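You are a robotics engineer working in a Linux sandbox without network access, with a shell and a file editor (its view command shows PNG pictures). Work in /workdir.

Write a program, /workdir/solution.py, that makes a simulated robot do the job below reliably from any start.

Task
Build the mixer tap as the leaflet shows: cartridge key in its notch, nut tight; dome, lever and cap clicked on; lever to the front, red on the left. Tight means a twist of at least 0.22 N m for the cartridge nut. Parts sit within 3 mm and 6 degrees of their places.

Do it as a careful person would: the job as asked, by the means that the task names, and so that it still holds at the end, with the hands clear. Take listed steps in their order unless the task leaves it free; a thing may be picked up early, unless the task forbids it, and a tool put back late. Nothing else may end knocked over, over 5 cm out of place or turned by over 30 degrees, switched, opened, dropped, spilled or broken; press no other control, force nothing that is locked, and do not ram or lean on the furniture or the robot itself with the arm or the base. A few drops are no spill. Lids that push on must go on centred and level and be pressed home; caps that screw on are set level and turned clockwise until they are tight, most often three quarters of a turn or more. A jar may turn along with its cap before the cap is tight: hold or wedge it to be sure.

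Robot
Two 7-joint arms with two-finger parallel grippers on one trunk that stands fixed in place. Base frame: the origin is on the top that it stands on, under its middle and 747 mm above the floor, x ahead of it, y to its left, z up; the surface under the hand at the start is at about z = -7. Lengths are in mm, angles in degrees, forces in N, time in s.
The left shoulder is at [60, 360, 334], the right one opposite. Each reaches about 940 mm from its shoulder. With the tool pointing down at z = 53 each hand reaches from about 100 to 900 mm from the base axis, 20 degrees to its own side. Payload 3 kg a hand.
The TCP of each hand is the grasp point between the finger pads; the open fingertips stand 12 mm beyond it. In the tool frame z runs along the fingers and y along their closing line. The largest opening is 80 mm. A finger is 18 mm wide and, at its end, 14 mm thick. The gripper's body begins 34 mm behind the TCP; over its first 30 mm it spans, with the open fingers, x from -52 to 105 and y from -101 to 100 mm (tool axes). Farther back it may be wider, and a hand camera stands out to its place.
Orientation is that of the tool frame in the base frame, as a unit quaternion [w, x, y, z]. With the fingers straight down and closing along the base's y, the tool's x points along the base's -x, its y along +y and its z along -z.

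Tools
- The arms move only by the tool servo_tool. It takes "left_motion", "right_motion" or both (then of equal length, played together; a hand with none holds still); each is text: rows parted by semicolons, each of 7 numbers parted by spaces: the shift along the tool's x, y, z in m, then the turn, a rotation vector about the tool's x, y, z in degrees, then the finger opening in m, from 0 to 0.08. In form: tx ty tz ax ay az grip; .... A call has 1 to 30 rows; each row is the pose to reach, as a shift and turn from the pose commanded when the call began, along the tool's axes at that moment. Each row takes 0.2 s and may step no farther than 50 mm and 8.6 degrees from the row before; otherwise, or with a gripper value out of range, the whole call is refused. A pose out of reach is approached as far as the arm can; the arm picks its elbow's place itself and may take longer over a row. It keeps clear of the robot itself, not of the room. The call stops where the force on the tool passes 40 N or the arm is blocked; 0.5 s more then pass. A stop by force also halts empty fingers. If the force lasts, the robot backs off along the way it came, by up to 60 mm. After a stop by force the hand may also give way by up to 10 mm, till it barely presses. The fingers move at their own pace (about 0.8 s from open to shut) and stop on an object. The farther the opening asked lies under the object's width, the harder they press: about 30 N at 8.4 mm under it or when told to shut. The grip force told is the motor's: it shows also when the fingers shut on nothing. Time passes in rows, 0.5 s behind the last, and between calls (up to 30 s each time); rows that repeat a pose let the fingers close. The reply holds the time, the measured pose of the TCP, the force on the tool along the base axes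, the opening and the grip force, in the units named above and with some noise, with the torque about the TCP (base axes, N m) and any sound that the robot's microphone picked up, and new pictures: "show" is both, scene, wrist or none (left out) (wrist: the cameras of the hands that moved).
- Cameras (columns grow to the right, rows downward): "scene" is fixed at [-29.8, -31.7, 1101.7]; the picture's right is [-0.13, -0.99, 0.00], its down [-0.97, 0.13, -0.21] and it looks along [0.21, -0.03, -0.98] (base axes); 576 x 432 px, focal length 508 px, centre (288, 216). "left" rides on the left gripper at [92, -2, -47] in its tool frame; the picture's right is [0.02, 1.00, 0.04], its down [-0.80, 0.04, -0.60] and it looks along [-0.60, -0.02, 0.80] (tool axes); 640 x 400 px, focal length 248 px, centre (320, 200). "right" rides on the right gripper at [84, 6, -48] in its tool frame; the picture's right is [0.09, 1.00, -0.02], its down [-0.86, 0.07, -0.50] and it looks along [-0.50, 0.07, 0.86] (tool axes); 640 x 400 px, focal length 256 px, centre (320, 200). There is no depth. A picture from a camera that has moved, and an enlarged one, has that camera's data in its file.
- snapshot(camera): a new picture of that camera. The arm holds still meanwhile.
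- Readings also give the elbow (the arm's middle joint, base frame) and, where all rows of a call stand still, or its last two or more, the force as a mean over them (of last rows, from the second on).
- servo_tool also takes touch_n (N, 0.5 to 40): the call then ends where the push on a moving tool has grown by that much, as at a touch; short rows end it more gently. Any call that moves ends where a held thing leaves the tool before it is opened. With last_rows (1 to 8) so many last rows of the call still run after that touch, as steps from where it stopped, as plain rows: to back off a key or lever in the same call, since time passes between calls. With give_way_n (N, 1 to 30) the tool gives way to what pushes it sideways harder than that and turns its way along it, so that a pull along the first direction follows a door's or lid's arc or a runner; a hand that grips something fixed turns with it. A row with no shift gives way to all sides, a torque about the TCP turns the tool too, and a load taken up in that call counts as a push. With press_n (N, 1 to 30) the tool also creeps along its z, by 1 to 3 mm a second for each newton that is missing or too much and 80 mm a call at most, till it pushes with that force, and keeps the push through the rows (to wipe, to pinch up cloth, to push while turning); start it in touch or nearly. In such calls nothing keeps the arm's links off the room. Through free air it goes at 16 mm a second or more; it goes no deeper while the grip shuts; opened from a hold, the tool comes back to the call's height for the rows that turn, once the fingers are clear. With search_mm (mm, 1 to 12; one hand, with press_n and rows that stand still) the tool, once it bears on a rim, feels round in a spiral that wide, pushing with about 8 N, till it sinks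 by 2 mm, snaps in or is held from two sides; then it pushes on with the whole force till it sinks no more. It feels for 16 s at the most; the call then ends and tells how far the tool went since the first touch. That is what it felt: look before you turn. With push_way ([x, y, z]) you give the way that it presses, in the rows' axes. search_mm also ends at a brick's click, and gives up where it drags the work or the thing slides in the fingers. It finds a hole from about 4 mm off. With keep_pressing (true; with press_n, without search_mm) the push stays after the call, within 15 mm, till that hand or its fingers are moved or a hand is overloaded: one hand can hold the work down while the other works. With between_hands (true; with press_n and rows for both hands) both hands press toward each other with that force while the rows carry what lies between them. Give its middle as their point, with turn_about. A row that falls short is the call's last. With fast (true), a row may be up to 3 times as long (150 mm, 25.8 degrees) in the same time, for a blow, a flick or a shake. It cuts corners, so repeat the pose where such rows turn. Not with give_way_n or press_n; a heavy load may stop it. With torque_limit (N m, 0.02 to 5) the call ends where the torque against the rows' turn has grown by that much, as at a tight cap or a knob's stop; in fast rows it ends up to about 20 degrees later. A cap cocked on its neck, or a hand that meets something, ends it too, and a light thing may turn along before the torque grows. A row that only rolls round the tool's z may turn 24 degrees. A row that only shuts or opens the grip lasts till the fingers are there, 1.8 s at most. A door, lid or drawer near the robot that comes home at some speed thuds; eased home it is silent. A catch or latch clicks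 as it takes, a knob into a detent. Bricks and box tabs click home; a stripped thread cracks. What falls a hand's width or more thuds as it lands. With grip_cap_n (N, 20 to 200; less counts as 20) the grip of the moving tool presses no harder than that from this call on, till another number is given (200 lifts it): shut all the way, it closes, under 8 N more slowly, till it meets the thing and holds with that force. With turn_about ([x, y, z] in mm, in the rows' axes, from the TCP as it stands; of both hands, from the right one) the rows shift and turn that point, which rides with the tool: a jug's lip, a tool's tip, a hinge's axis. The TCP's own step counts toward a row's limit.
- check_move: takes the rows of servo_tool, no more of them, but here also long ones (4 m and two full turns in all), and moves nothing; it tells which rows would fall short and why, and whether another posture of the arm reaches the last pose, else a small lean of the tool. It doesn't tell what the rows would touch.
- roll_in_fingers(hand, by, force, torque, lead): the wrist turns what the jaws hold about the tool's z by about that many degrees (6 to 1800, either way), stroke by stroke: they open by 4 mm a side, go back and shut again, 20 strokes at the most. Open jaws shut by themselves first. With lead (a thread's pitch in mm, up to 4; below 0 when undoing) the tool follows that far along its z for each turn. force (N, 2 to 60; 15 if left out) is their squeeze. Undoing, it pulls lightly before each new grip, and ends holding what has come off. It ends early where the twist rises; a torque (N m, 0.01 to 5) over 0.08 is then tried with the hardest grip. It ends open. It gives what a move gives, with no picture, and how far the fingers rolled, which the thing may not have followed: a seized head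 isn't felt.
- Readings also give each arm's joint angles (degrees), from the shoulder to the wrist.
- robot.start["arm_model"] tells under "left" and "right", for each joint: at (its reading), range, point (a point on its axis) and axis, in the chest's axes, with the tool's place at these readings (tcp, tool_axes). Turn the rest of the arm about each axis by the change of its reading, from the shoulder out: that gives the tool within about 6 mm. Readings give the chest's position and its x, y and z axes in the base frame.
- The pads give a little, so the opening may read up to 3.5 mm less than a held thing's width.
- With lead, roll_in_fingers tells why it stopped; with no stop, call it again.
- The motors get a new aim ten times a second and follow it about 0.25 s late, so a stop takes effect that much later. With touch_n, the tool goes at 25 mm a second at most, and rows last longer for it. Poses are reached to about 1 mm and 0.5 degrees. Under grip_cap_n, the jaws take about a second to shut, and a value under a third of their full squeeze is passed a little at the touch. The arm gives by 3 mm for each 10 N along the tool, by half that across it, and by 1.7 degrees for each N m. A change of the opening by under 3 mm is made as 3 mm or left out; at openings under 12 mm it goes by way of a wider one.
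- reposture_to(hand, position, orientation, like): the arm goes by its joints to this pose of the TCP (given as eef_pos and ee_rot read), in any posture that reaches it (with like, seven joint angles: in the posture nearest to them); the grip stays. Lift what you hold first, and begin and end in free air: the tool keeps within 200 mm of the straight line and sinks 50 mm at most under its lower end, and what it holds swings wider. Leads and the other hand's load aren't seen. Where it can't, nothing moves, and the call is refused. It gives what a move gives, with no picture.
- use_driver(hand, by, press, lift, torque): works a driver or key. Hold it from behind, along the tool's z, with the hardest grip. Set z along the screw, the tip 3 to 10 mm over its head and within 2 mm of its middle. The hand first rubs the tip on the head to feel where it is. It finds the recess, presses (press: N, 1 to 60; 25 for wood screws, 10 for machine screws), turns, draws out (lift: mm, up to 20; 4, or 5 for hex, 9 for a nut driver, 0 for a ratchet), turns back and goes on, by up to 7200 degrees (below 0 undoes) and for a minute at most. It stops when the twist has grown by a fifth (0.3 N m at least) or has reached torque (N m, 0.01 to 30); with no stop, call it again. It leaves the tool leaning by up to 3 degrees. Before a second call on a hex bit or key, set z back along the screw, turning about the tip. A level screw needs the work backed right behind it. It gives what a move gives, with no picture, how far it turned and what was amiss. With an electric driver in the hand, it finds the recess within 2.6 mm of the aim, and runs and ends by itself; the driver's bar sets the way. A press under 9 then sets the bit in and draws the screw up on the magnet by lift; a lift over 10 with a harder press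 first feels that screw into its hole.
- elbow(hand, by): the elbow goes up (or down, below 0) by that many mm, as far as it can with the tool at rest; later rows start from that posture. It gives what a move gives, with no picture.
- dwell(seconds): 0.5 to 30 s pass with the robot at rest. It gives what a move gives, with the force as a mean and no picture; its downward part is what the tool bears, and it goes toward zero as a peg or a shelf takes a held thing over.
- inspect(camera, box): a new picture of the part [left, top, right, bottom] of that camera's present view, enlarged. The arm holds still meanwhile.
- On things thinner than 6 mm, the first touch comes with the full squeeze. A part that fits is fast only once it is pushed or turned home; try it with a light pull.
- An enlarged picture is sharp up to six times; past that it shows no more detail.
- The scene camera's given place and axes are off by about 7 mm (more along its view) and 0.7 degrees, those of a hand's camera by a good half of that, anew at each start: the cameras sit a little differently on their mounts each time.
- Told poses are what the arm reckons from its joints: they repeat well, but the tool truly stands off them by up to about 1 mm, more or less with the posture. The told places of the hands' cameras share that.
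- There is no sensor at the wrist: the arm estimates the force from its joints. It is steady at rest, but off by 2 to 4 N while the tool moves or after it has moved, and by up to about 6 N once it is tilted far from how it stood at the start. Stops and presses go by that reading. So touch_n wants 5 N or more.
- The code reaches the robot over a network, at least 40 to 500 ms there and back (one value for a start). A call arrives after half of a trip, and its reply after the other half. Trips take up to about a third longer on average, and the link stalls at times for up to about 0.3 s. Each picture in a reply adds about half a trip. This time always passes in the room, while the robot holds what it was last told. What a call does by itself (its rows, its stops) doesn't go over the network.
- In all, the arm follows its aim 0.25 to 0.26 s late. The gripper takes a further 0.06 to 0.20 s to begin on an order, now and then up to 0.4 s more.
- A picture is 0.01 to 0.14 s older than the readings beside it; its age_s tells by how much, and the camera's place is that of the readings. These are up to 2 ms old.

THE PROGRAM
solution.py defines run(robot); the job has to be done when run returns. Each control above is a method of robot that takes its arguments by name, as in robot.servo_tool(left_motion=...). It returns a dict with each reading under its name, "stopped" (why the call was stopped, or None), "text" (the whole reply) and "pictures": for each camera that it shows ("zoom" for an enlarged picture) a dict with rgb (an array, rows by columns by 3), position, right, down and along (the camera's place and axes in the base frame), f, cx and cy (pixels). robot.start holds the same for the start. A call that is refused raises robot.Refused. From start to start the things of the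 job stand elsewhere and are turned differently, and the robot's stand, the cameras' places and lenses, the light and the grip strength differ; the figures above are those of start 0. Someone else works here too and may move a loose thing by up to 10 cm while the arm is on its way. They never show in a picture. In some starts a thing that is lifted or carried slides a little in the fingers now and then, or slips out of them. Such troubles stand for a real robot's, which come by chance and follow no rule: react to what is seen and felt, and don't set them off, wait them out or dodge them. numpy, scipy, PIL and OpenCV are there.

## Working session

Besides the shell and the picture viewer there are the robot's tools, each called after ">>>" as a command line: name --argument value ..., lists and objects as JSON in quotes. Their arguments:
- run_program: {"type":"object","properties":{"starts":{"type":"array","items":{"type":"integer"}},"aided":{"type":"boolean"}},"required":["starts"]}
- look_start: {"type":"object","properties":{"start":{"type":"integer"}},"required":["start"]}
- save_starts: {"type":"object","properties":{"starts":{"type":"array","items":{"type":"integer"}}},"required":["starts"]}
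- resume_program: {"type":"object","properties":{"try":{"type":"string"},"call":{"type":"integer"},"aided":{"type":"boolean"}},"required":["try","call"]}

Start 0 reads:
time: 0.0
left_eef_pos: [531.6, 172.5, 312.5]
left_ee_rot: [0.0, 0.0, 1.0, 0.0]
left_wrist_force: [0.0, 0.0, 0.0]
left_wrist_torque: [0.0, 0.0, 0.0]
left_gripper_width: 80.2
left_grip_force: 0.0
left_joint angles: [15.0, -5.6, 6.5, 128.1, 0.8, 57.5, 21.1]
left_elbow: [106.0, 338.0, 656.8]
right_eef_pos: [561.2, -391.7, 274.3]
right_ee_rot: [0.001, -0.001, 1.0, -0.001]
right_wrist_force: [0.0, 0.0, 0.0]
right_wrist_torque: [0.0, 0.0, 0.0]
right_gripper_width: 80.2
right_grip_force: 0.1
right_joint angles: [-3.4, -3.7, -0.2, 132.1, -0.1, 51.6, -3.6]
right_elbow: [121.8, -363.9, 654.9]
chest position: [0.1, 0.0, 333.9]
chest axes: [[1.0, 0.0003, 0.0], [-0.0003, 1.0, 0.0], [0.0, 0.0, 1.0]]
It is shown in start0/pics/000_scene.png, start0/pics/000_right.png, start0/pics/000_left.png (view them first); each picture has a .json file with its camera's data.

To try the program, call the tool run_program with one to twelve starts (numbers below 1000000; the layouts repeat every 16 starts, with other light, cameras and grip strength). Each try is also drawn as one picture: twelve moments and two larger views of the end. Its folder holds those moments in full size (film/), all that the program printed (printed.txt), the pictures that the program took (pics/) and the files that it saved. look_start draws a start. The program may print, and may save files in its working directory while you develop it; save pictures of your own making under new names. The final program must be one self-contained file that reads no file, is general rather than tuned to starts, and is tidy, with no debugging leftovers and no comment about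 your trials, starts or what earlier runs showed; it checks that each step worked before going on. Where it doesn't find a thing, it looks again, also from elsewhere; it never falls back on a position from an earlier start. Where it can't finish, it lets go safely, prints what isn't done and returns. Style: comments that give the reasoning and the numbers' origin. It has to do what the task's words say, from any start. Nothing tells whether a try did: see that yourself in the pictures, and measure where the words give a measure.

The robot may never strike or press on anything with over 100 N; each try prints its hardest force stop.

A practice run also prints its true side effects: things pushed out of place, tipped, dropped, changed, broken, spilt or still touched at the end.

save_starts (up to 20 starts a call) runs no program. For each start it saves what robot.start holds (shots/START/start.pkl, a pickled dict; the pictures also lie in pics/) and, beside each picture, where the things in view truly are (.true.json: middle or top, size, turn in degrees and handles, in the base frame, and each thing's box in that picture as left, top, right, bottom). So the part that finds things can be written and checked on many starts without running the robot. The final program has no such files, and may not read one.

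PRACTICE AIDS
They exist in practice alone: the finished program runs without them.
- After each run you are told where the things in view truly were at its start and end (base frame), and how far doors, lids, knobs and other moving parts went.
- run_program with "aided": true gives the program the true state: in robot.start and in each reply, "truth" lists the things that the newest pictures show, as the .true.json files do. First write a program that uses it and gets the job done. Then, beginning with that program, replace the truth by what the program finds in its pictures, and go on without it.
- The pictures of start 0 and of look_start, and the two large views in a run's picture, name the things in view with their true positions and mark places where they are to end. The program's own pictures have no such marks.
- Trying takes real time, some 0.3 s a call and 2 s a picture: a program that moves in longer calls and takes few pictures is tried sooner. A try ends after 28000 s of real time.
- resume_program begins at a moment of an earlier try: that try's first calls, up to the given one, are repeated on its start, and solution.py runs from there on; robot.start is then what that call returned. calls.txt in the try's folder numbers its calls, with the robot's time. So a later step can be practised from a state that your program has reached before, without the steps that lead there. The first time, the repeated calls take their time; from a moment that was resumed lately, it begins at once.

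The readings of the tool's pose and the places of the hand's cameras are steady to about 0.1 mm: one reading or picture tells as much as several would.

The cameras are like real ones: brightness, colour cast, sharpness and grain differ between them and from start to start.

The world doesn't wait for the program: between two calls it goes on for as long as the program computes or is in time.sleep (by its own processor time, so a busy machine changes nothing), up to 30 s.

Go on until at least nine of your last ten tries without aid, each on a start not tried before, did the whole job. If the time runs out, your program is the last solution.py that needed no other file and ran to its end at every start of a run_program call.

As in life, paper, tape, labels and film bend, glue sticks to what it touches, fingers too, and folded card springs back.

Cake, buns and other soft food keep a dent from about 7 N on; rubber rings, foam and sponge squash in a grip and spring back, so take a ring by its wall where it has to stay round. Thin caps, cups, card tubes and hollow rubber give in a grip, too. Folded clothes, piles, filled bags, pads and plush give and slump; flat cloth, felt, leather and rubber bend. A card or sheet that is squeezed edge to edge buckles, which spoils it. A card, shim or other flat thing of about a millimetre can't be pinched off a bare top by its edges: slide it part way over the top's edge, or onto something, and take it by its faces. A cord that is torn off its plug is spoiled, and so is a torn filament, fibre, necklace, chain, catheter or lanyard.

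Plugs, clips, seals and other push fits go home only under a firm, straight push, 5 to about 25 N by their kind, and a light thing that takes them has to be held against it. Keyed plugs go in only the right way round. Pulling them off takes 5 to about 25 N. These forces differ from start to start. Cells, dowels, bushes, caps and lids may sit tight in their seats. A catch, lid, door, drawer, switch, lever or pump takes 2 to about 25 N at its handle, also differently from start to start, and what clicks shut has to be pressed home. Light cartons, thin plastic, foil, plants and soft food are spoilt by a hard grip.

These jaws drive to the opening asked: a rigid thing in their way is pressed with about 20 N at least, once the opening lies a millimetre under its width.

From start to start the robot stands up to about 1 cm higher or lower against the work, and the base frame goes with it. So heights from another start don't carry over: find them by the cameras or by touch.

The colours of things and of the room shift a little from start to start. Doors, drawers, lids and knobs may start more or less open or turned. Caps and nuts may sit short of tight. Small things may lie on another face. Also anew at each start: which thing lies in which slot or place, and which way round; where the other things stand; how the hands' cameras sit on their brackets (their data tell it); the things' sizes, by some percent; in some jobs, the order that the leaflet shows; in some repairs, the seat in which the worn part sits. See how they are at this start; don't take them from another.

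```bash
cd /workdir && ls -laR . | head -50 && cat start0/pics/*.json && nproc && free -g && python3 -c "import sys, numpy, scipy, cv2; print(sys.version, numpy.__version__, scipy.__version__, cv2.__version__)"
```

```text
.:
total 16
drwxr-xr-x  4 agent agent 4096 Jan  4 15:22 .
drwxr-xr-x 22 root  root  4096 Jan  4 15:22 ..
drwxr-xr-x  2 agent agent 4096 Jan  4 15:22 pics
drwxr-xr-x  3 agent agent 4096 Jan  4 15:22 start0

./pics:
total 8
drwxr-xr-x 2 agent agent 4096 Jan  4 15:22 .
drwxr-xr-x 4 agent agent 4096 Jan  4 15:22 ..

./start0:
total 12
drwxr-xr-x 3 agent agent 4096 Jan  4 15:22 .
drwxr-xr-x 4 agent agent 4096 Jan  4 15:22 ..
drwxr-xr-x 2 agent agent 4096 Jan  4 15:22 pics

./start0/pics:
total 1000
drwxr-xr-x 2 agent agent   4096 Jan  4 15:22 .
drwxr-xr-x 3 agent agent   4096 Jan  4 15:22 ..
-rw-r--r-- 1 agent agent    194 Jan  1  1970 000_left.json
-rw-r--r-- 1 agent agent 306614 Jan  1  1970 000_left.png
-rw-r--r-- 1 agent agent    196 Jan  1  1970 000_right.json
-rw-r--r-- 1 agent agent 317129 Jan  1  1970 000_right.png
-rw-r--r-- 1 agent agent    197 Jan  1  1970 000_scene.json
-rw-r--r-- 1 agent agent 374448 Jan  1  1970 000_scene.png
{"position": [438.1, 172.0, 360.2], "right": [-0.0179, 0.999, -0.04], "down": [0.7976, 0.0384, 0.6019], "along": [0.6029, -0.0211, -0.7975], "f": 248.4, "cx": 320.0, "cy": 200.0, "age_s": 0.092}{"position": [477.6, -385.1, 321.8], "right": [-0.0903, 0.9957, 0.0205], "down": [0.8612, 0.0677, 0.5038], "along": [0.5002, 0.0632, -0.8636], "f": 256.3, "cx": 320.0, "cy": 200.0, "age_s": 0.097}{"position": [-29.8, -31.7, 1101.7], "right": [-0.1296, -0.9916, 0.0], "down": [-0.9692, 0.1267, -0.2113], "along": [0.2095, -0.0274, -0.9774], "f": 508.0, "cx": 288.0, "cy": 216.0, "age_s": 0.093}2
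               total        used        free      shared  buff/cache   available
Mem:               3           0           3           0           0           3
Swap:              0           0           0
3.13.15 (main, Aug  5 2026, 12:25:43) [GCC 15.3.0] 2.3.5 1.16.1 4.12.0
```

View /workdir/start0/pics/000_scene.png

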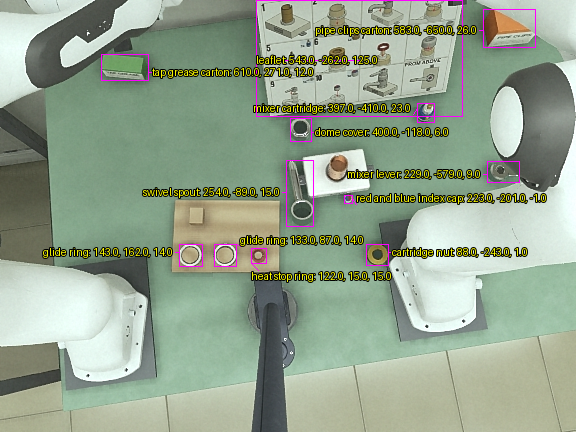

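View /workdir/start0/pics/000_right.png

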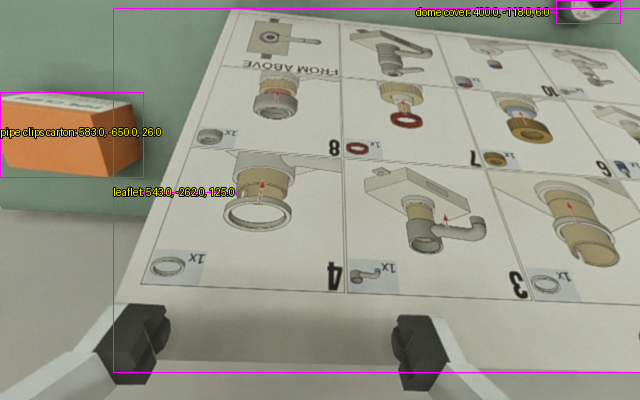

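View /workdir/start0/pics/000_left.png

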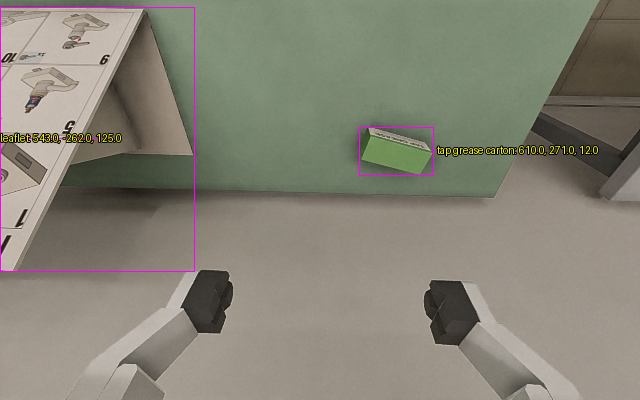

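>>> save_starts --starts '[0,1,2,3,4,5,6,7,8,9,10,11,12,13,14,15]'

```text
shots/0: start.pkl, pics/000_scene.true.json, pics/000_right.true.json, pics/000_left.true.json
shots/1: start.pkl, pics/000_scene.true.json, pics/000_right.true.json, pics/000_left.true.json
shots/2: start.pkl, pics/000_scene.true.json, pics/000_right.true.json, pics/000_left.true.json
shots/3: start.pkl, pics/000_scene.true.json, pics/000_right.true.json, pics/000_left.true.json
shots/4: start.pkl, pics/000_scene.true.json, pics/000_right.true.json, pics/000_left.true.json
shots/5: start.pkl, pics/000_scene.true.json, pics/000_right.true.json, pics/000_left.true.json
shots/6: start.pkl, pics/000_scene.true.json, pics/000_right.true.json, pics/000_left.true.json
shots/7: start.pkl, pics/000_scene.true.json, pics/000_right.true.json, pics/000_left.true.json
shots/8: start.pkl, pics/000_scene.true.json, pics/000_right.true.json, pics/000_left.true.json
shots/9: start.pkl, pics/000_scene.true.json, pics/000_right.true.json, pics/000_left.true.json
shots/10: start.pkl, pics/000_scene.true.json, pics/000_right.true.json, pics/000_left.true.json
shots/11: start.pkl, pics/000_scene.true.json, pics/000_right.true.json, pics/000_left.true.json
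shots/12: start.pkl, pics/000_scene.true.json, pics/000_right.true.json, pics/000_left.true.json
shots/13: start.pkl, pics/000_scene.true.json, pics/000_right.true.json, pics/000_left.true.json
shots/14: start.pkl, pics/000_scene.true.json, pics/000_right.true.json, pics/000_left.true.json
shots/15: start.pkl, pics/000_scene.true.json, pics/000_right.true.json, pics/000_left.true.json
```

```bash
cd /workdir && ls -R shots/0; cat shots/0/pics/000_scene.true.json; echo; python3 -c "
import pickle
d=pickle.load(open('shots/0/start.pkl','rb'))
for k,v in d.items():
    if k=='pictures':
        for c,p in v.items(): print(c,{a:(b if a!='rgb' else b.shape) for a,b in p.items()})
    else: print(k,':',v)
"
```

```text
shots/0:
pics
start.pkl

shots/0/pics:
000_left.json
000_left.png
000_left.true.json
000_right.json
000_right.png
000_right.true.json
000_scene.json
000_scene.png
000_scene.true.json
{"time_s": 0.0, "things": [{"name": "glide ring", "centre": [143.0, 162.0, 14.0], "size": [48.0, 48.0, 6.0], "yaw": 75.0, "tilt": 0, "foot_top_z": [12.0, 17.0], "box": [179, 244, 202, 266]}, {"name": "swivel spout", "centre": [254.0, -89.0, 15.0], "size": [48.0, 149.0, 57.0], "yaw": 94.0, "tilt": 13, "foot_top_z": [-30.0, 59.0], "box": [286, 160, 313, 226]}, {"name": "glide ring", "centre": [133.0, 87.0, 14.0], "size": [48.0, 48.0, 6.0], "yaw": 57.0, "tilt": 0, "foot_top_z": [12.0, 17.0], "box": [214, 244, 236, 266]}, {"name": "mixer cartridge", "centre": [397.0, -410.0, 23.0], "size": [33.0, 35.0, 61.0], "yaw": 81.0, "tilt": 0, "foot_top_z": [-7.0, 53.0], "box": [417, 103, 434, 122]}, {"name": "heat stop ring", "centre": [122.0, 15.0, 15.0], "size": [31.0, 31.0, 7.0], "yaw": 27.0, "tilt": 0, "foot_top_z": [12.0, 19.0], "box": [251, 248, 266, 263]}, {"name": "cartridge nut", "centre":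 [88.0, -243.0, 1.0], "size": [44.0, 44.0, 17.0], "yaw": 18.0, "tilt": 0, "foot_top_z": [-7.0, 10.0], "box": [366, 244, 388, 265]}, {"name": "dome cover", "centre": [400.0, -118.0, 6.0], "size": [50.0, 50.0, 26.0], "yaw": -6.0, "tilt": 0, "foot_top_z": [-7.0, 19.0], "box": [290, 118, 311, 141]}, {"name": "mixer lever", "centre": [229.0, -579.0, 9.0], "size": [43.0, 105.0, 32.0], "yaw": -13.0, "tilt": 0, "foot_top_z": [-7.0, 24.0], "box": [487, 161, 519, 182]}, {"name": "red and blue index cap", "centre": [223.0, -201.0, -1.0], "size": [17.0, 17.0, 12.0], "yaw": 89.0, "tilt": 0, "foot_top_z": [-7.0, 5.0], "box": [344, 195, 352, 203]}, {"name": "leaflet", "centre": [543.0, -262.0, 125.0], "size": [420.0, 193.0, 265.0], "yaw": -90.0, "tilt": 0, "foot_top_z": [-7.0, 258.0], "box": [256, 0, 462, 116]}, {"name": "tap grease carton", "centre": [610.0, 271.0, 12.0], "size": [95.0, 38.0, 38.0], "yaw": -104.0, "tilt": 0, "foot_top_z": [-7.0, 31.0], "box": [101, 54, 148, 80]}, {"name": "pipe clips carton", "centre": [583.0, -650.0, 26.0], "size": [100.0, 67.0, 67.0], "yaw": -92.0, "tilt": 0, "foot_top_z": [-7.0, 60.0], "box": [483, 9, 535, 47]}]}
stopped : None
text : time: 0.0
left_eef_pos: [531.6, 172.5, 312.5]
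left_ee_rot: [0.0, 0.0, 1.0, 0.0]
left_wrist_force: [0.0, 0.0, 0.0]
left_wrist_torque: [0.0, 0.0, 0.0]
left_gripper_width: 80.2
left_grip_force: 0.0
left_joint angles: [15.0, -5.6, 6.5, 128.1, 0.8, 57.5, 21.1]
left_elbow: [106.0, 338.0, 656.8]
right_eef_pos: [561.2, -391.7, 274.3]
right_ee_rot: [0.001, -0.001, 1.0, -0.001]
right_wrist_force: [0.0, 0.0, 0.0]
right_wrist_torque: [0.0, 0.0, 0.0]
right_gripper_width: 80.2
right_grip_force: 0.1
right_joint angles: [-3.4, -3.7, -0.2, 132.1, -0.1, 51.6, -3.6]
right_elbow: [121.8, -363.9, 654.9]
chest position: [0.1, 0.0, 333.9]
chest axes: [[1.0, 0.0003, 0.0], [-0.0003, 1.0, 0.0], [0.0, 0.0, 1.0]]
time : 0.0
left_eef_pos : [531.6, 172.5, 312.5]
left_ee_rot : [0.0, 0.0, 1.0, 0.0]
left_wrist_force : [0.0, 0.0, 0.0]
left_wrist_torque : [0.0, 0.0, 0.0]
left_gripper_width : 80.2
left_grip_force : 0.0
left_joint angles : [15.0, -5.6, 6.5, 128.1, 0.8, 57.5, 21.1]
left_elbow : [106.0, 338.0, 656.8]
right_eef_pos : [561.2, -391.7, 274.3]
right_ee_rot : [0.001, -0.001, 1.0, -0.001]
right_wrist_force : [0.0, 0.0, 0.0]
right_wrist_torque : [0.0, 0.0, 0.0]
right_gripper_width : 80.2
right_grip_force : 0.1
right_joint angles : [-3.4, -3.7, -0.2, 132.1, -0.1, 51.6, -3.6]
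right_elbow : [121.8, -363.9, 654.9]
chest position : [0.1, 0.0, 333.9]
chest axes : [[1.0, 0.0003, 0.0], [-0.0003, 1.0, 0.0], [0.0, 0.0, 1.0]]
scene {'position': array([ -29.8,  -31.7, 1101.7]), 'right': array([-0.1296, -0.9916,  0.    ]), 'down': array([-0.9692,  0.1267, -0.2113]), 'along': array([ 0.2095, -0.0274, -0.9774]), 'f': 508.0, 'cx': 288.0, 'cy': 216.0, 'age_s': 0.093, 'rgb': (432, 576, 3)}
right {'position': array([ 477.6, -385.1,  321.8]), 'right': array([-0.0903,  0.9957,  0.0205]), 'down': array([0.8612, 0.0677, 0.5038]), 'along': array([ 0.5002,  0.0632, -0.8636]), 'f': 256.3, 'cx': 320.0, 'cy': 200.0, 'age_s': 0.097, 'rgb': (400, 640, 3)}
left {'position': array([438.1, 172. , 360.2]), 'right': array([-0.0179,  0.999 , -0.04  ]), 'down': array([0.7976, 0.0384, 0.6019]), 'along': array([ 0.6029, -0.0211, -0.7975]), 'f': 248.4, 'cx': 320.0, 'cy': 200.0, 'age_s': 0.092, 'rgb': (400, 640, 3)}
arm_model : {'left': {'at': [15.03, -5.6, 6.53, 128.08, 0.77, 57.5, 21.14], 'range': [[-164.0, 164.0], [-99.0, 99.0], [-164.0, 164.0], [6.0, 174.0], [-164.0, 164.0], [-33.0, 179.0], [-209.0, 119.0]], 'point': [[60.0, 360.0, 0.0], [60.0, 360.0, 0.0], [30.2, 368.0, 314.5], [106.6, 337.8, 322.5], [449.6, 204.1, 185.7], [449.6, 204.1, 185.7], [531.7, 172.4, 78.7]], 'axis': [[0.0, 0.0, -1.0], [0.2592, 0.9658, 0.0], [0.0942, -0.0253, -0.9952], [0.3669, 0.9302, 0.0111], [-0.7866, 0.3039, 0.5375], [0.3603, 0.9328, -0.0002], [0.0002, 0.0001, 1.0]], 'slides': [False, False, False, False, False, False, False], 'tcp': [531.6, 172.4, -21.3], 'tool_axes': [[-1.0, -0.0004, 0.0002], [-0.0004, 1.0, -0.0001], [-0.0002, -0.0001, -1.0]]}, 'right': {'at': [-3.41, -3.74, -0.22, 132.11, -0.08, 51.57, -3.64], 'range': [[-164.0, 164.0], [-99.0, 99.0], [-164.0, 164.0], [6.0, 174.0], [-164.0, 164.0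], [-33.0, 179.0], [-209.0, 119.0]], 'point': [[60.0, -360.0, 0.0], [60.0, -360.0, 0.0], [39.4, -358.8, 315.4], [121.6, -364.0, 320.7], [473.1, -386.3, 147.0], [473.1, -386.3, 147.0], [561.1, -391.9, 40.1]], 'axis': [[0.0, 0.0, 1.0], [0.0595, 0.9982, 0.0], [-0.0651, 0.0039, 0.9979], [0.0634, 0.998, 0.0003], [0.7824, -0.0495, -0.6208], [0.0625, 0.998, -0.0009], [0.0009, -0.001, -1.0]], 'slides': [False, False, False, False, False, False, False], 'tcp': [561.2, -392.0, -59.9], 'tool_axes': [[-1.0, -0.001, -0.0009], [-0.001, 1.0, -0.001], [0.0009, -0.001, -1.0]]}}
```

```bash
cd /workdir && mkdir -p dev && python3 -c "
from PIL import Image
for g in range(4):
    im=Image.new('RGB',(576*2,432*2))
    for i in range(4):
        im.paste(Image.open(f'shots/{g*4+i}/pics/000_scene.png'),((i%2)*576,(i//2)*432))
    im.resize((576*3,432*3),Image.LANCZOS).save(f'dev/scenes{g}.png')
"
```

```text
(no output)
```

View /workdir/dev/scenes0.png

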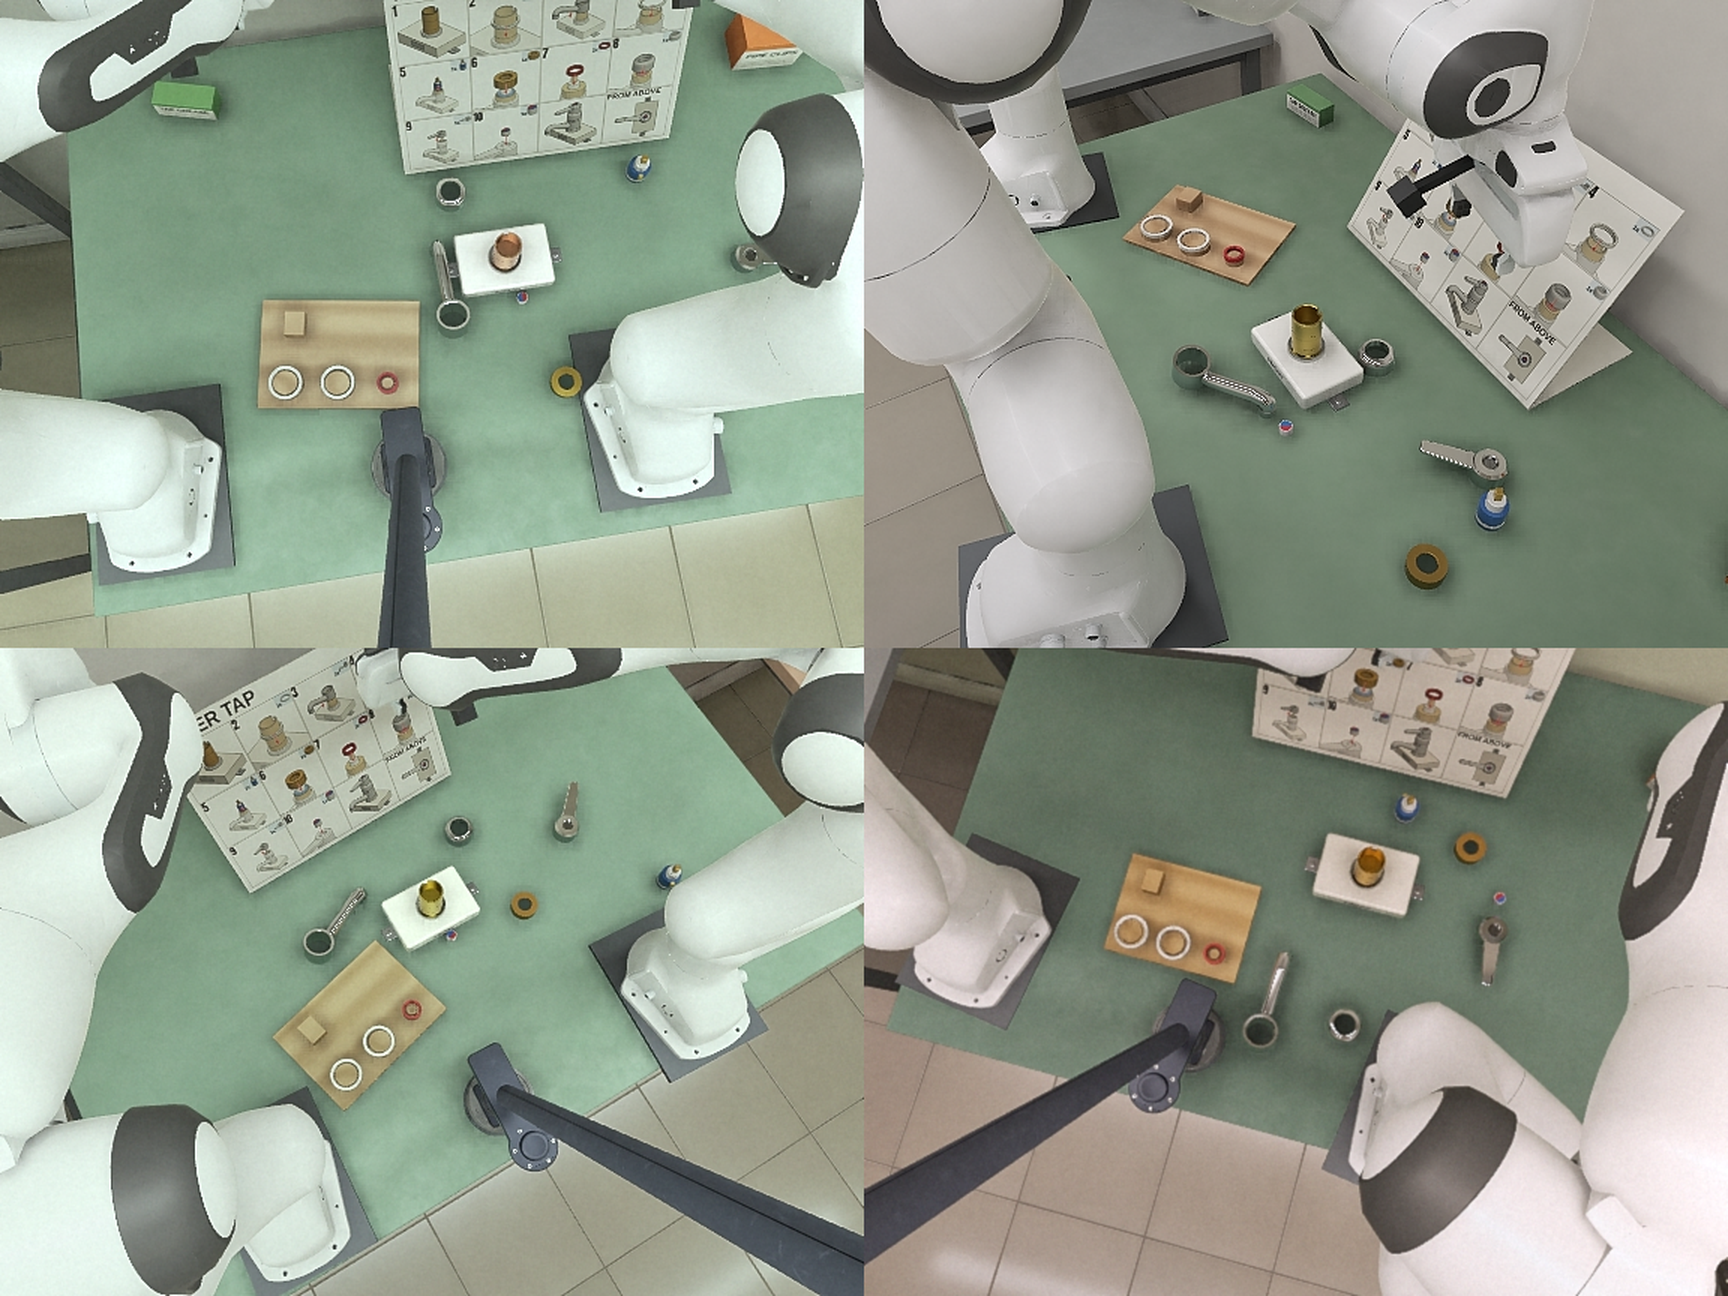

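```bash
cd /workdir && python3 -c "
from PIL import Image
im=Image.new('RGB',(576*3,432*4))
for i in range(12):
    im.paste(Image.open(f'shots/{4+i}/pics/000_scene.png'),((i%3)*576,(i//3)*432))
im.save('dev/scenes1.png')
import json,pickle
rows={}
for s in range(16):
    d=pickle.load(open(f'shots/{s}/start.pkl','rb'))
    print(s,d['pictures']['scene']['position'],d['pictures']['scene']['f'],d['left_eef_pos'],d['right_eef_pos'])
    seen=set()
    for c in ['scene','left','right']:
        for t in json.load(open(f'shots/{s}/pics/000_{c}.true.json'))['things']:
            k=(t['name'],tuple(t['centre']))
            if k in seen: continue
            seen.add(k)
            rows.setdefault(t['name'],[]).append((s,[int(v) for v in t['centre']],[int(v) for v in t['size']],int(t['yaw']),t['tilt']))
for n,r in rows.items():
    print(n, sorted(set(tuple(x[2]) for x in r)), set(x[4] for x in r))
    print('  ',' '.join(f'{x[0]}:{x[1][0]},{x[1][1]},{x[1][2]}/{x[3]}' for x in r))
"
```

```text
0 [ -29.8  -31.7 1101.7] 508.0 [531.6, 172.5, 312.5] [561.2, -391.7, 274.3]
1 [ 122.6 -745.   783.9] 507.9 [566.3, 227.4, 281.3] [498.9, -234.1, 279.5]
2 [ -17.   143.  1059.8] 440.0 [502.8, 268.2, 351.8] [531.8, -146.3, 276.7]
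3 [  10.9 -157.1 1049.5] 455.0 [484.7, -23.5, 326.7] [413.6, -489.8, 340.7]
4 [ 82.3 -90.7 990.8] 586.3 [476.4, 366.7, 297.1] [583.0, -13.7, 368.7]
5 [  40.7   18.1 1048.7] 490.9 [549.7, 234.7, 314.1] [558.5, -257.2, 274.4]
6 [  33.8  259.4 1073.2] 531.2 [486.6, 462.2, 306.3] [559.8, -17.1, 382.6]
7 [-181.9  -53.1 1389.8] 593.5 [488.0, 259.2, 276.4] [499.6, -146.4, 346.4]
8 [-175.6   -5.3 1317.2] 593.5 [512.3, 318.8, 307.1] [668.4, -130.1, 306.2]
9 [-156.6   67.6 1353.5] 593.5 [456.4, 505.7, 301.9] [603.9, -30.2, 307.7]
10 [ -75.4   38.  1027.6] 460.9 [437.9, 509.7, 325.0] [536.8, 102.6, 344.3]
11 [ -39.4   41.1 1023.2] 534.8 [323.1, 441.0, 338.3] [484.3, 22.7, 365.5]
12 [ -90.9  186.  1043.3] 383.9 [569.8, 341.2, 286.0] [634.8, -192.4, 270.9]
13 [ -37.9    2.1 1038.5] 520.1 [445.8, 509.1, 321.2] [549.6, 104.5, 343.3]
14 [  34.3  -69.1 1018. ] 544.1 [449.4, 287.7, 337.1] [581.3, -185.4, 334.6]
15 [  32.1 -102.5 1049.1] 480.3 [379.0, 554.3, 301.0] [550.5, 101.8, 293.1]
glide ring [(48, 48, 6), (49, 49, 6), (50, 50, 6), (51, 51, 6), (52, 52, 6)] {0, 7}
   0:143,162,14/75 0:133,87,14/57 1:209,197,17/118 1:257,147,17/146 2:144,197,12/117 2:168,128,12/119 3:110,145,18/-100 3:120,79,18/116 4:254,324,19/95 4:264,256,19/96 5:249,262,13/73 5:242,192,13/82 6:348,361,20/101 6:351,294,20/92 7:257,355,16/-76 7:273,283,16/-84 8:277,305,11/-110 8:265,234,11/87 9:311,337,17/-74 9:311,271,17/-110 10:331,437,18/73 10:308,371,18/-115 11:284,422,15/-95 11:274,352,15/83 12:115,211,16/-103 12:109,140,16/-85 13:247,386,14/84 13:258,313,14/103 14:247,326,18/119 14:253,259,19/-88 15:226,396,19/-83 15:240,322,19/93
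swivel spout [(48, 149, 57), (49, 150, 57), (49, 151, 57), (49, 152, 58), (50, 153, 58), (50, 154, 58), (50, 155, 59), (51, 156, 59), (51, 157, 60), (51, 158, 60), (52, 159, 60)] {0, 17, 18, 13}
   0:254,-89,15/94 1:233,-141,19/42 2:380,102,14/28 3:100,-92,21/95 4:189,147,22/10 5:369,202,21/127 6:239,124,20/86 7:442,228,18/-23 8:415,115,13/163 9:405,185,24/-34 10:77,145,19/45 11:382,299,25/163 12:418,136,17/33 13:339,334,31/178 14:405,203,22/19 15:12,168,20/-95
mixer cartridge [(33, 35, 61), (33, 36, 61), (33, 36, 62), (34, 37, 62), (34, 37, 63), (34, 37, 64), (35, 38, 64), (35, 38, 65)] {0}
   0:397,-410,23/81 1:477,-407,27/-20 2:198,-442,22/63 3:460,-168,30/-54 4:208,-196,30/70 5:524,-239,25/79 6:197,40,28/-177 7:116,13,26/-77 8:351,-321,21/169 9:235,119,28/119 10:197,166,28/-101 11:264,-110,25/28 12:286,-213,25/-70 13:352,-22,24/125 14:157,-159,30/-28 15:243,-86,29/-166
heat stop ring [(31, 31, 7), (31, 31, 8), (32, 32, 8), (33, 33, 8)] {0}
   0:122,15,15/27 1:308,96,18/13 2:190,58,13/44 3:129,15,19/-119 4:275,192,20/99 5:237,117,14/86 6:352,228,21/40 7:292,216,17/-76 8:252,166,12/-78 9:311,208,18/-77 10:285,307,19/-110 11:266,283,16/-97 12:99,72,17/-95 13:268,242,15/-178 14:255,196,20/0 15:253,255,20/-155
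cartridge nut [(44, 44, 17), (45, 45, 17), (46, 46, 18), (47, 47, 18)] {0}
   0:88,-243,1/18 1:381,-442,5/-75 2:269,-197,0/-160 3:443,-284,7/60 4:273,-11,8/-143 5:216,-193,2/78 6:236,4,6/-56 7:428,-11,3/63 8:309,-192,-1/68 9:339,-212,5/29 10:50,-201,5/20 11:20,-99,3/50 12:442,-260,4/-63 13:243,80,2/-33 14:244,40,7/9 15:49,-140,6/115
dome cover [(50, 50, 26), (51, 51, 27), (52, 52, 27), (52, 52, 28), (53, 53, 28)] {0}
   0:400,-118,6/-6 1:440,-151,10/-160 2:443,-161,5/159 3:108,-209,12/-155 4:382,-224,13/-60 5:257,-375,7/96 6:146,-37,11/85 7:369,-434,8/-116 8:164,-43,4/-72 9:150,51,10/44 10:283,-70,10/-133 11:428,69,7/-72 12:132,-229,8/-61 13:269,-45,7/103 14:366,-323,11/79 15:106,11,11/63
mixer lever [(43, 105, 32), (43, 106, 32), (44, 107, 32), (44, 107, 33), (44, 108, 33), (44, 109, 33), (45, 110, 33), (45, 111, 34), (46, 112, 34)] {0}
   0:229,-579,9/-13 1:475,-337,13/-122 2:387,-352,8/52 3:299,-371,15/-78 4:323,-89,16/-7 5:441,-6,10/-81 6:285,-236,14/18 7:187,-68,11/165 8:174,42,6/-83 9:256,-197,13/-167 10:209,38,13/-5 11:196,-216,10/-43 12:190,-55,11/84 13:341,-252,9/-129 14:441,-130,14/152 15:335,146,13/154
red and blue index cap [(17, 17, 12), (17, 17, 13), (18, 18, 13)] {0}
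   0:223,-201,-1/89 1:291,-222,3/74 2:278,-61,-2/20 3:386,-356,5/-128 4:250,54,6/-109 5:482,-129,-1/64 6:268,-334,4/-133 7:222,-253,1/-120 8:365,-264,-4/-53 9:157,-239,3/32 10:111,-52,3/-18 11:212,150,0/-177 12:263,-173,1/65 13:180,-130,-1/-117 14:281,-281,4/-91 15:177,-198,3/-65
leaflet [(420, 193, 265)] {0}
   0:543,-262,125/-90 1:642,-59,129/-77 2:624,17,124/-83 3:608,-85,131/-81 4:636,32,132/-68 5:617,25,126/-83 6:549,-107,130/-101 7:622,-27,127/-89 8:602,80,123/-79 9:602,-3,129/-97 10:552,122,129/-112 11:583,60,126/-101 12:610,64,128/-86 13:533,120,126/-100 14:615,7,130/-77 15:536,149,129/-75
tap grease carton [(94, 38, 38), (95, 38, 38), (97, 39, 39), (99, 39, 39), (99, 40, 40), (100, 40, 40), (101, 40, 40), (102, 41, 41), (103, 41, 41), (106, 42, 42), (107, 43, 43)] {0}
   0:610,271,12/-104 1:553,464,16/-68 2:661,508,11/-129 4:571,615,20/-129 5:595,450,13/-90 6:735,533,19/-158 8:623,437,11/-86 9:697,441,15/-161 10:728,489,15/-135 12:592,554,15/-72 13:652,616,14/-74 14:628,506,17/-79 15:507,704,17/-73
pipe clips carton [(96, 65, 65), (99, 69, 69), (100, 67, 67), (101, 69, 69), (104, 74, 74), (108, 74, 74)] {0}
   0:583,-650,26/-92 3:677,-570,35/-108 5:731,-581,28/-38 8:663,-443,25/-107 12:683,-500,28/-29 14:703,-409,34/-21
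tap parts board [(205, 149, 32), (206, 155, 32), (211, 151, 35), (213, 171, 30), (219, 152, 34), (224, 173, 32), (225, 160, 33), (227, 157, 31), (229, 157, 34), (232, 158, 32), (233, 163, 33), (234, 149, 31)] {0}
   1:289,177,12/-45 4:312,265,15/-81 5:284,186,9/-94 6:393,295,15/-89 7:320,296,11/-76 8:313,226,6/-100 9:355,271,12/-90 10:348,357,13/-110 11:319,346,10/-97 13:302,320,9/-82 14:295,261,14/-88 15:283,333,14/-79
```

View /workdir/dev/scenes1.png

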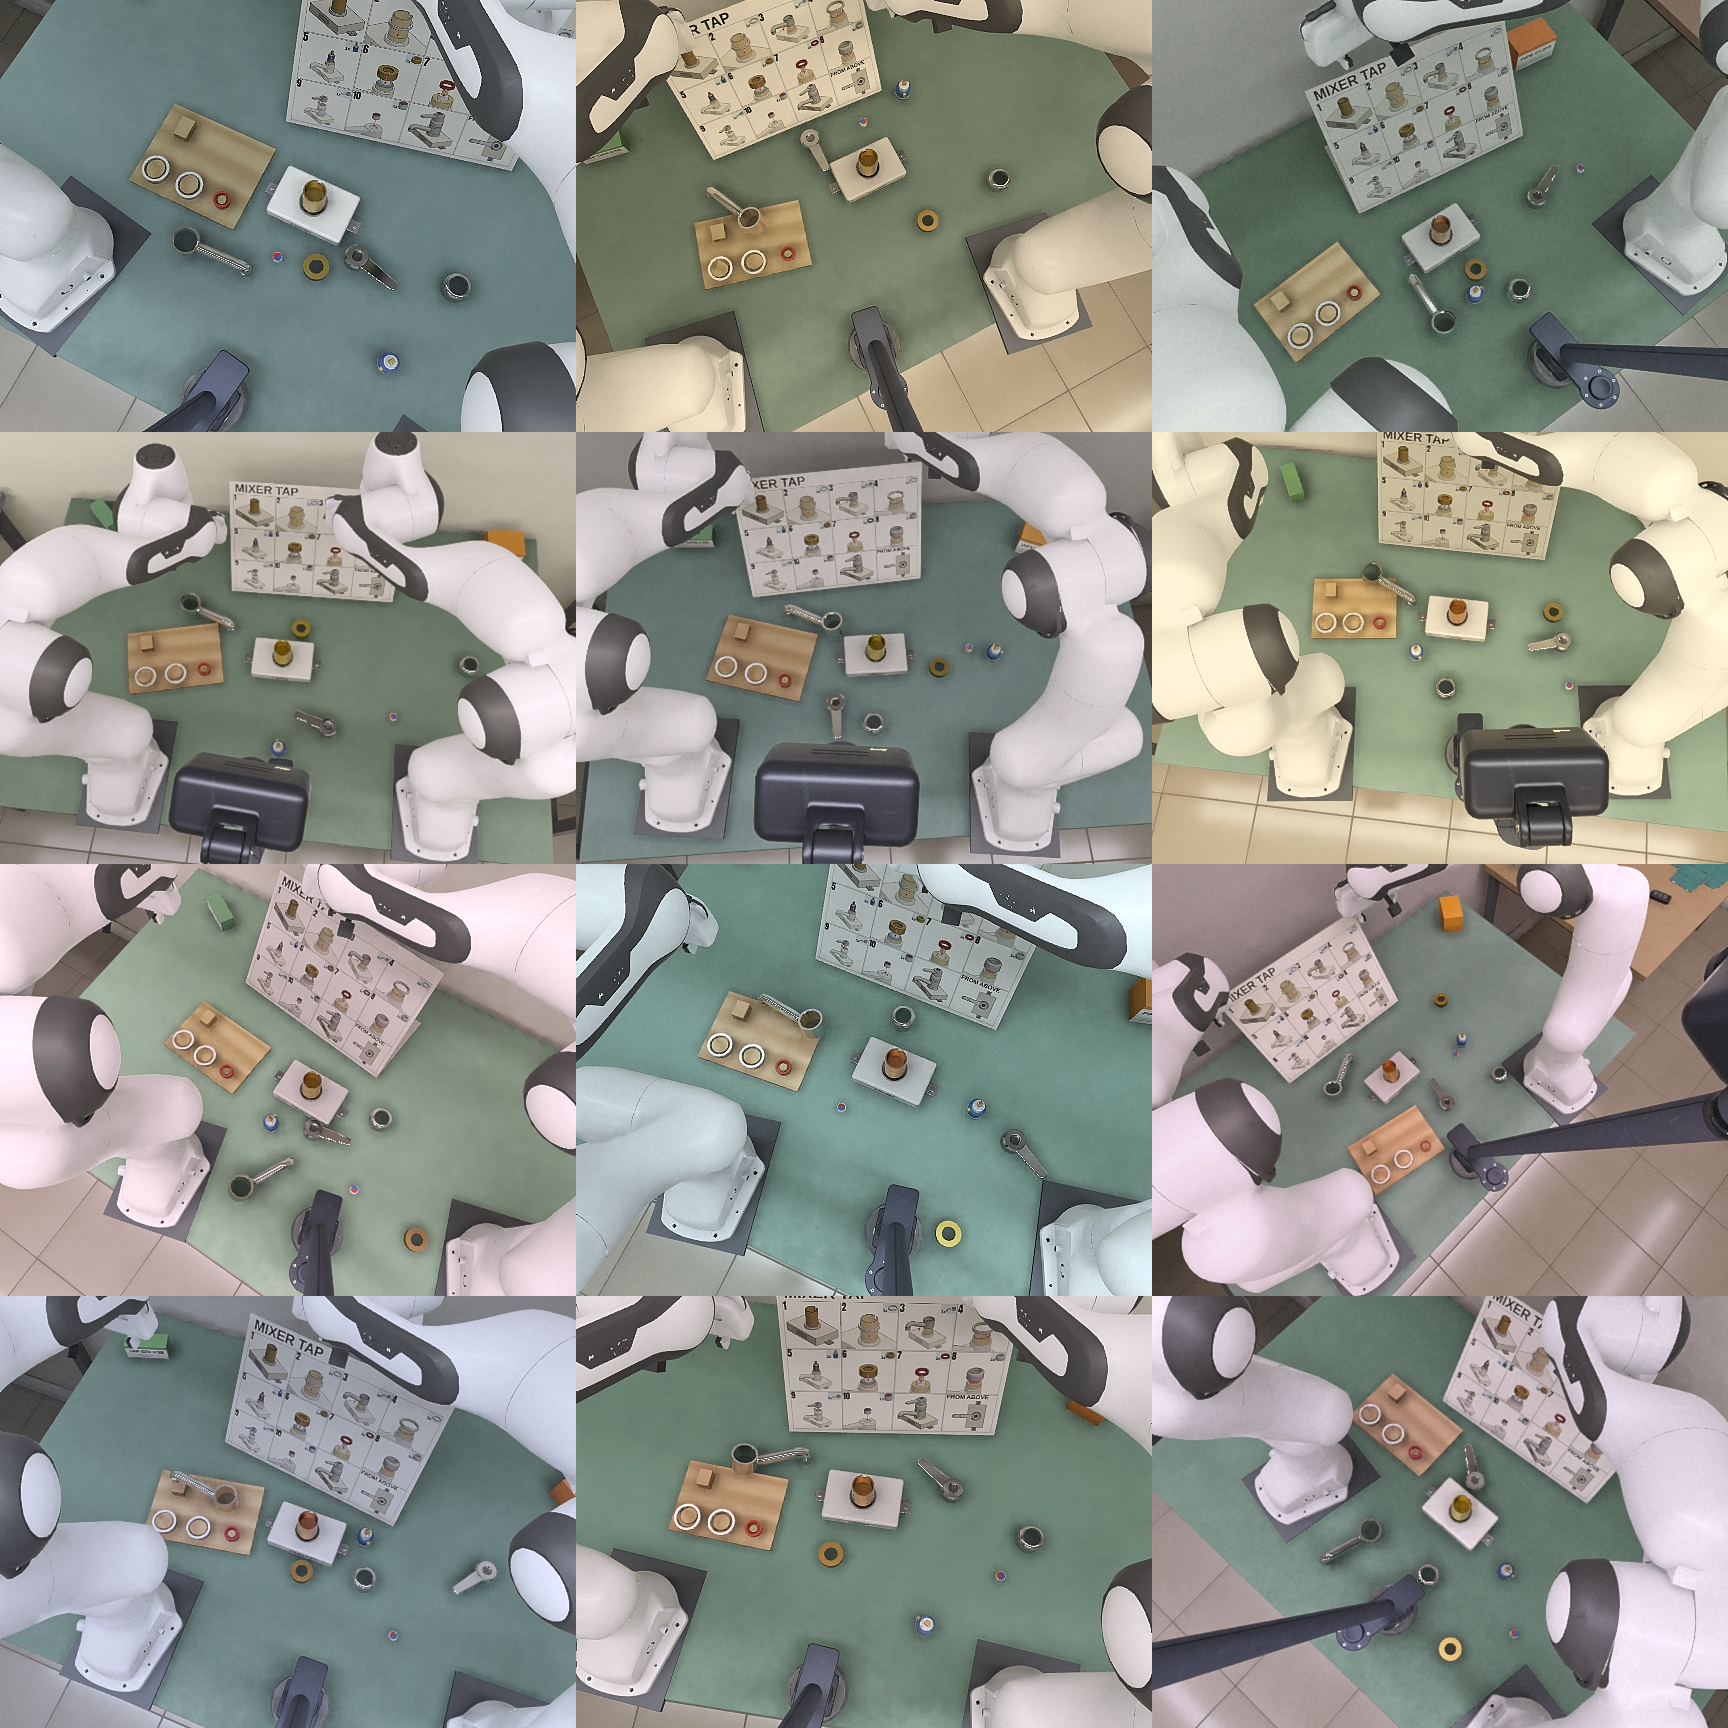

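```bash
cd /workdir && cat > dev/lib0.py <<'EOF'
import numpy as np
from scipy.spatial.transform import Rotation as Rot
from PIL import Image

def q2R(q): return Rot.from_quat([q[1],q[2],q[3],q[0]]).as_matrix()
def Rz(a): return Rot.from_euler('z',a,degrees=True).as_matrix()
def Ry(a): return Rot.from_euler('y',a,degrees=True).as_matrix()
def Rx(a): return Rot.from_euler('x',a,degrees=True).as_matrix()
DOWN=np.diag([-1.,1,-1])
def proj(p,X):
    d=np.asarray(X,float)-p['position']; z=d@p['along']
    return np.stack([p['cx']+p['f']*(d@p['right'])/z,p['cy']+p['f']*(d@p['down'])/z],-1)
class Arm:
    def __init__(s,robot,side):
        s.robot=robot;s.side=side;s.r=robot.start
        s.p=np.array(s.r[side+'_eef_pos'],float);s.R=q2R(s.r[side+'_ee_rot']);s.g=80.
    def meas(s): return np.array(s.r[s.side+'_eef_pos'],float),q2R(s.r[s.side+'_ee_rot'])
    def rows(s,p,R,g,step,astep,hold):
        d=s.R.T@(p-s.p); a=Rot.from_matrix(s.R.T@R).as_rotvec(degrees=True)
        n=max(1,int(np.ceil(max(np.linalg.norm(d)/step,np.linalg.norm(a)/astep))))
        return d,a,n
    def move(s,p=None,R=None,g=None,step=40,astep=8,hold=0,**kw):
        p=s.p.copy() if p is None else np.array(p,float); R=s.R if R is None else R
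        if g is not None: s.g=g
        while True:
            d,a,n=s.rows(p,R,g,step,astep,hold)
            m=min(n,30-hold)
            fr=[(i+1)/n for i in range(m)]+[m/n]*hold
            txt=';'.join(' '.join('%.5f'%v for v in [*(d*f/1000),*(a*f),s.g/1000]) for f in fr)
            s.r=s.robot.servo_tool(**{s.side+'_motion':txt},**kw)
            if s.r['stopped'] or 'press_n' in kw:
                s.p,s.R=s.meas(); print('stopped',s.r['stopped']); return s.r
            s.p=s.p+s.R@d*fr[-1]; s.R=s.R@Rot.from_rotvec(a*fr[-1],degrees=True).as_matrix()
            if m==n: return s.r
def zoom(robot,cam,pic,X,k):
    u,v=proj(pic,X); H,W=pic['rgb'].shape[:2]; w,h=W/k/2,H/k/2
    u=np.clip(u,w,W-w);v=np.clip(v,h,H-h)
    return robot.inspect(camera=cam,box=[int(round(x)) for x in (u-w,v-h,u+w,v+h)])
EOF
cat dev/lib0.py > solution.py; cat >> solution.py <<'EOF'
def run(robot):
    print(robot.start['truth'])
    L=Arm(robot,'left');R=Arm(robot,'right')
    L.move([350,600,340]); print(L.r['text'])
    R.move([350,-500,340]); print(R.r['text'])
    pic=robot.snapshot(camera='scene')['pictures']['scene']
    r=robot.inspect(camera='scene',box=[200,0,320,90]); print(r['text'],{k:(v if k!='rgb' else v.shape) for k,v in r['pictures']['zoom'].items()})
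    # face the leaflet
    R.move([380,-50,330],Rz(180-1)@DOWN)
    print(R.r['text'])
    R.move([480,-20,330],Rz(180+13)@DOWN@Ry(-60))
    print(R.r['text'])
    pic=robot.snapshot(camera='right')['pictures']['right']
EOF
```

```text
(no output)
```

>>> run_program --starts '[14]' --aided true

```text
start 14: the program ran to its end; ended at 13 s after 7 calls; force stops 0; side effects: none; picture: runs/002_start14/film.png
truly, at the start (base frame, mm): glide ring middle [247.0, 326.0, 18.0], turned 119.0 degrees; swivel spout middle [405.0, 203.0, 22.0], turned 19.0 degrees; glide ring middle [253.0, 259.0, 19.0], turned -88.0 degrees; mixer cartridge middle [157.0, -159.0, 30.0], turned -28.0 degrees; heat stop ring middle [255.0, 196.0, 20.0], turned 0.0 degrees; cartridge nut middle [244.0, 40.0, 7.0], turned 9.0 degrees; dome cover middle [366.0, -323.0, 11.0], turned 79.0 degrees; mixer lever middle [441.0, -130.0, 14.0], turned 152.0 degrees; red and blue index cap middle [281.0, -281.0, 4.0], turned -91.0 degrees; leaflet middle [615.0, 7.0, 130.0], turned -77.0 degrees; tap parts board middle [295.0, 261.0, 14.0], turned -88.0 degrees; pipe clips carton middle [703.0, -409.0, 34.0], turned -21.0 degrees; tap grease carton middle [628.0, 506.0, 17.0], turned -79.0 degrees
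truly, at the end (base frame, mm): glide ring middle [247.0, 326.0, 18.0], turned 119.0 degrees; swivel spout middle [405.0, 203.0, 22.0], turned 19.0 degrees; glide ring middle [253.0, 259.0, 19.0], turned -88.0 degrees; mixer cartridge middle [157.0, -159.0, 30.0], turned -28.0 degrees; heat stop ring middle [255.0, 196.0, 20.0], turned 0.0 degrees; cartridge nut middle [244.0, 40.0, 7.0], turned 9.0 degrees; mixer lever middle [441.0, -130.0, 14.0], turned 152.0 degrees; red and blue index cap middle [281.0, -281.0, 4.0], turned -91.0 degrees; leaflet middle [615.0, 7.0, 130.0], turned -77.0 degrees; tap grease carton middle [628.0, 506.0, 17.0], turned -79.0 degrees
-0.04]
left_gripper_width: 80.0
left_grip_force: 0.1
left_joint angles: [-13.4, -33.7, -23.7, 147.4, -14.3, 64.7, -27.3]
left_elbow: [-57.1, 365.9, 639.1]
right_eef_pos: [349.9, -500.1, 339.9]
right_ee_rot: [0.002, 0.0, 1.0, 0.002]
right_wrist_force: [1.1, -0.1, 0.2]
right_wrist_torque: [0.01, -0.03, -0.07]
right_gripper_width: 80.0
right_grip_force: 0.0
right_joint angles: [-6.1, -44.4, -17.8, 155.3, -13.0, 68.1, -14.1]
right_elbow: [-107.1, -367.8, 614.9]
right joints allow a turn about the tool's z of: [200.0, -240.0]
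chest position: [-0.1, 0.0, 334.0]
chest axes: [[1.0, -0.0001, 0.0], [0.0001, 1.0, 0.0], [0.0, 0.0, 1.0]]
4.80 times; it has an f, cx and cy of its own {'position': array([  34.3,  -69.1, 1018. ]), 'right': array([ 0.2403, -0.9707,  0.    ]), 'down': array([-0.9292, -0.2301, -0.2892]), 'along': array([ 0.2807,  0.0695, -0.9573]), 'f': 2611.7, 'cx': 422.4, 'cy': 1036.8, 'age_s': 0.04, 'rgb': (432, 576, 3)}
time: 11.0
left_eef_pos: [350.4, 599.7, 339.9]
left_ee_rot: [0.0, 0.0, 1.0, 0.0]
left_wrist_force: [-1.1, 1.2, 0.2]
left_wrist_torque: [-0.39, -0.24, -0.17]
left_gripper_width: 80.0
left_grip_force: 0.0
left_joint angles: [-13.5, -33.7, -23.7, 147.5, -14.3, 64.6, -27.3]
left_elbow: [-57.1, 365.9, 639.1]
right_eef_pos: [380.0, -49.6, 329.9]
right_ee_rot: [0.0, 1.0, -0.008, -0.001]
right_wrist_force: [0.3, 0.3, -0.8]
right_wrist_torque: [-0.12, -0.02, -0.19]
right_gripper_width: 80.0
right_grip_force: 0.1
right_joint angles: [63.5, -18.2, -18.4, 137.6, -6.4, 60.0, -129.8]
right_elbow: [71.8, -393.0, 659.2]
right joints allow a turn about the tool's z of: [260.0, -120.0]
chest position: [-0.1, 0.0, 334.0]
chest axes: [[1.0, 0.0001, 0.0], [-0.0001, 1.0, 0.0], [0.0, 0.0, 1.0]]
time: 13.4
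left_eef_pos: [350.6, 599.7, 339.8]
left_ee_rot: [0.0, 0.0, 1.0, 0.0]
left_wrist_force: [-1.1, 0.9, 0.0]
left_wrist_torque: [-0.22, -0.31, -0.15]
left_gripper_width: 80.0
left_grip_force: 0.1
left_joint angles: [-13.4, -33.7, -23.7, 147.4, -14.3, 64.6, -27.3]
left_elbow: [-57.1, 365.9, 639.1]
right_eef_pos: [479.9, -19.4, 330.0]
right_ee_rot: [0.056, 0.86, 0.099, -0.497]
right_wrist_force: [2.7, 0.5, 2.9]
right_wrist_torque: [-0.12, 0.17, -0.25]
right_gripper_width: 80.0
right_grip_force: 0.1
right_joint angles: [46.4, 41.9, -24.4, 64.7, 29.7, 135.4, -165.2]
right_elbow: [269.0, -190.1, 519.1]
right joints allow a turn about the tool's z of: [310.0, -50.0]
chest position: [0.0, 0.0, 334.0]
chest axes: [[1.0, 0.0, -0.0001], [0.0, 1.0, 0.0], [0.0001, 0.0, 1.0]]
```

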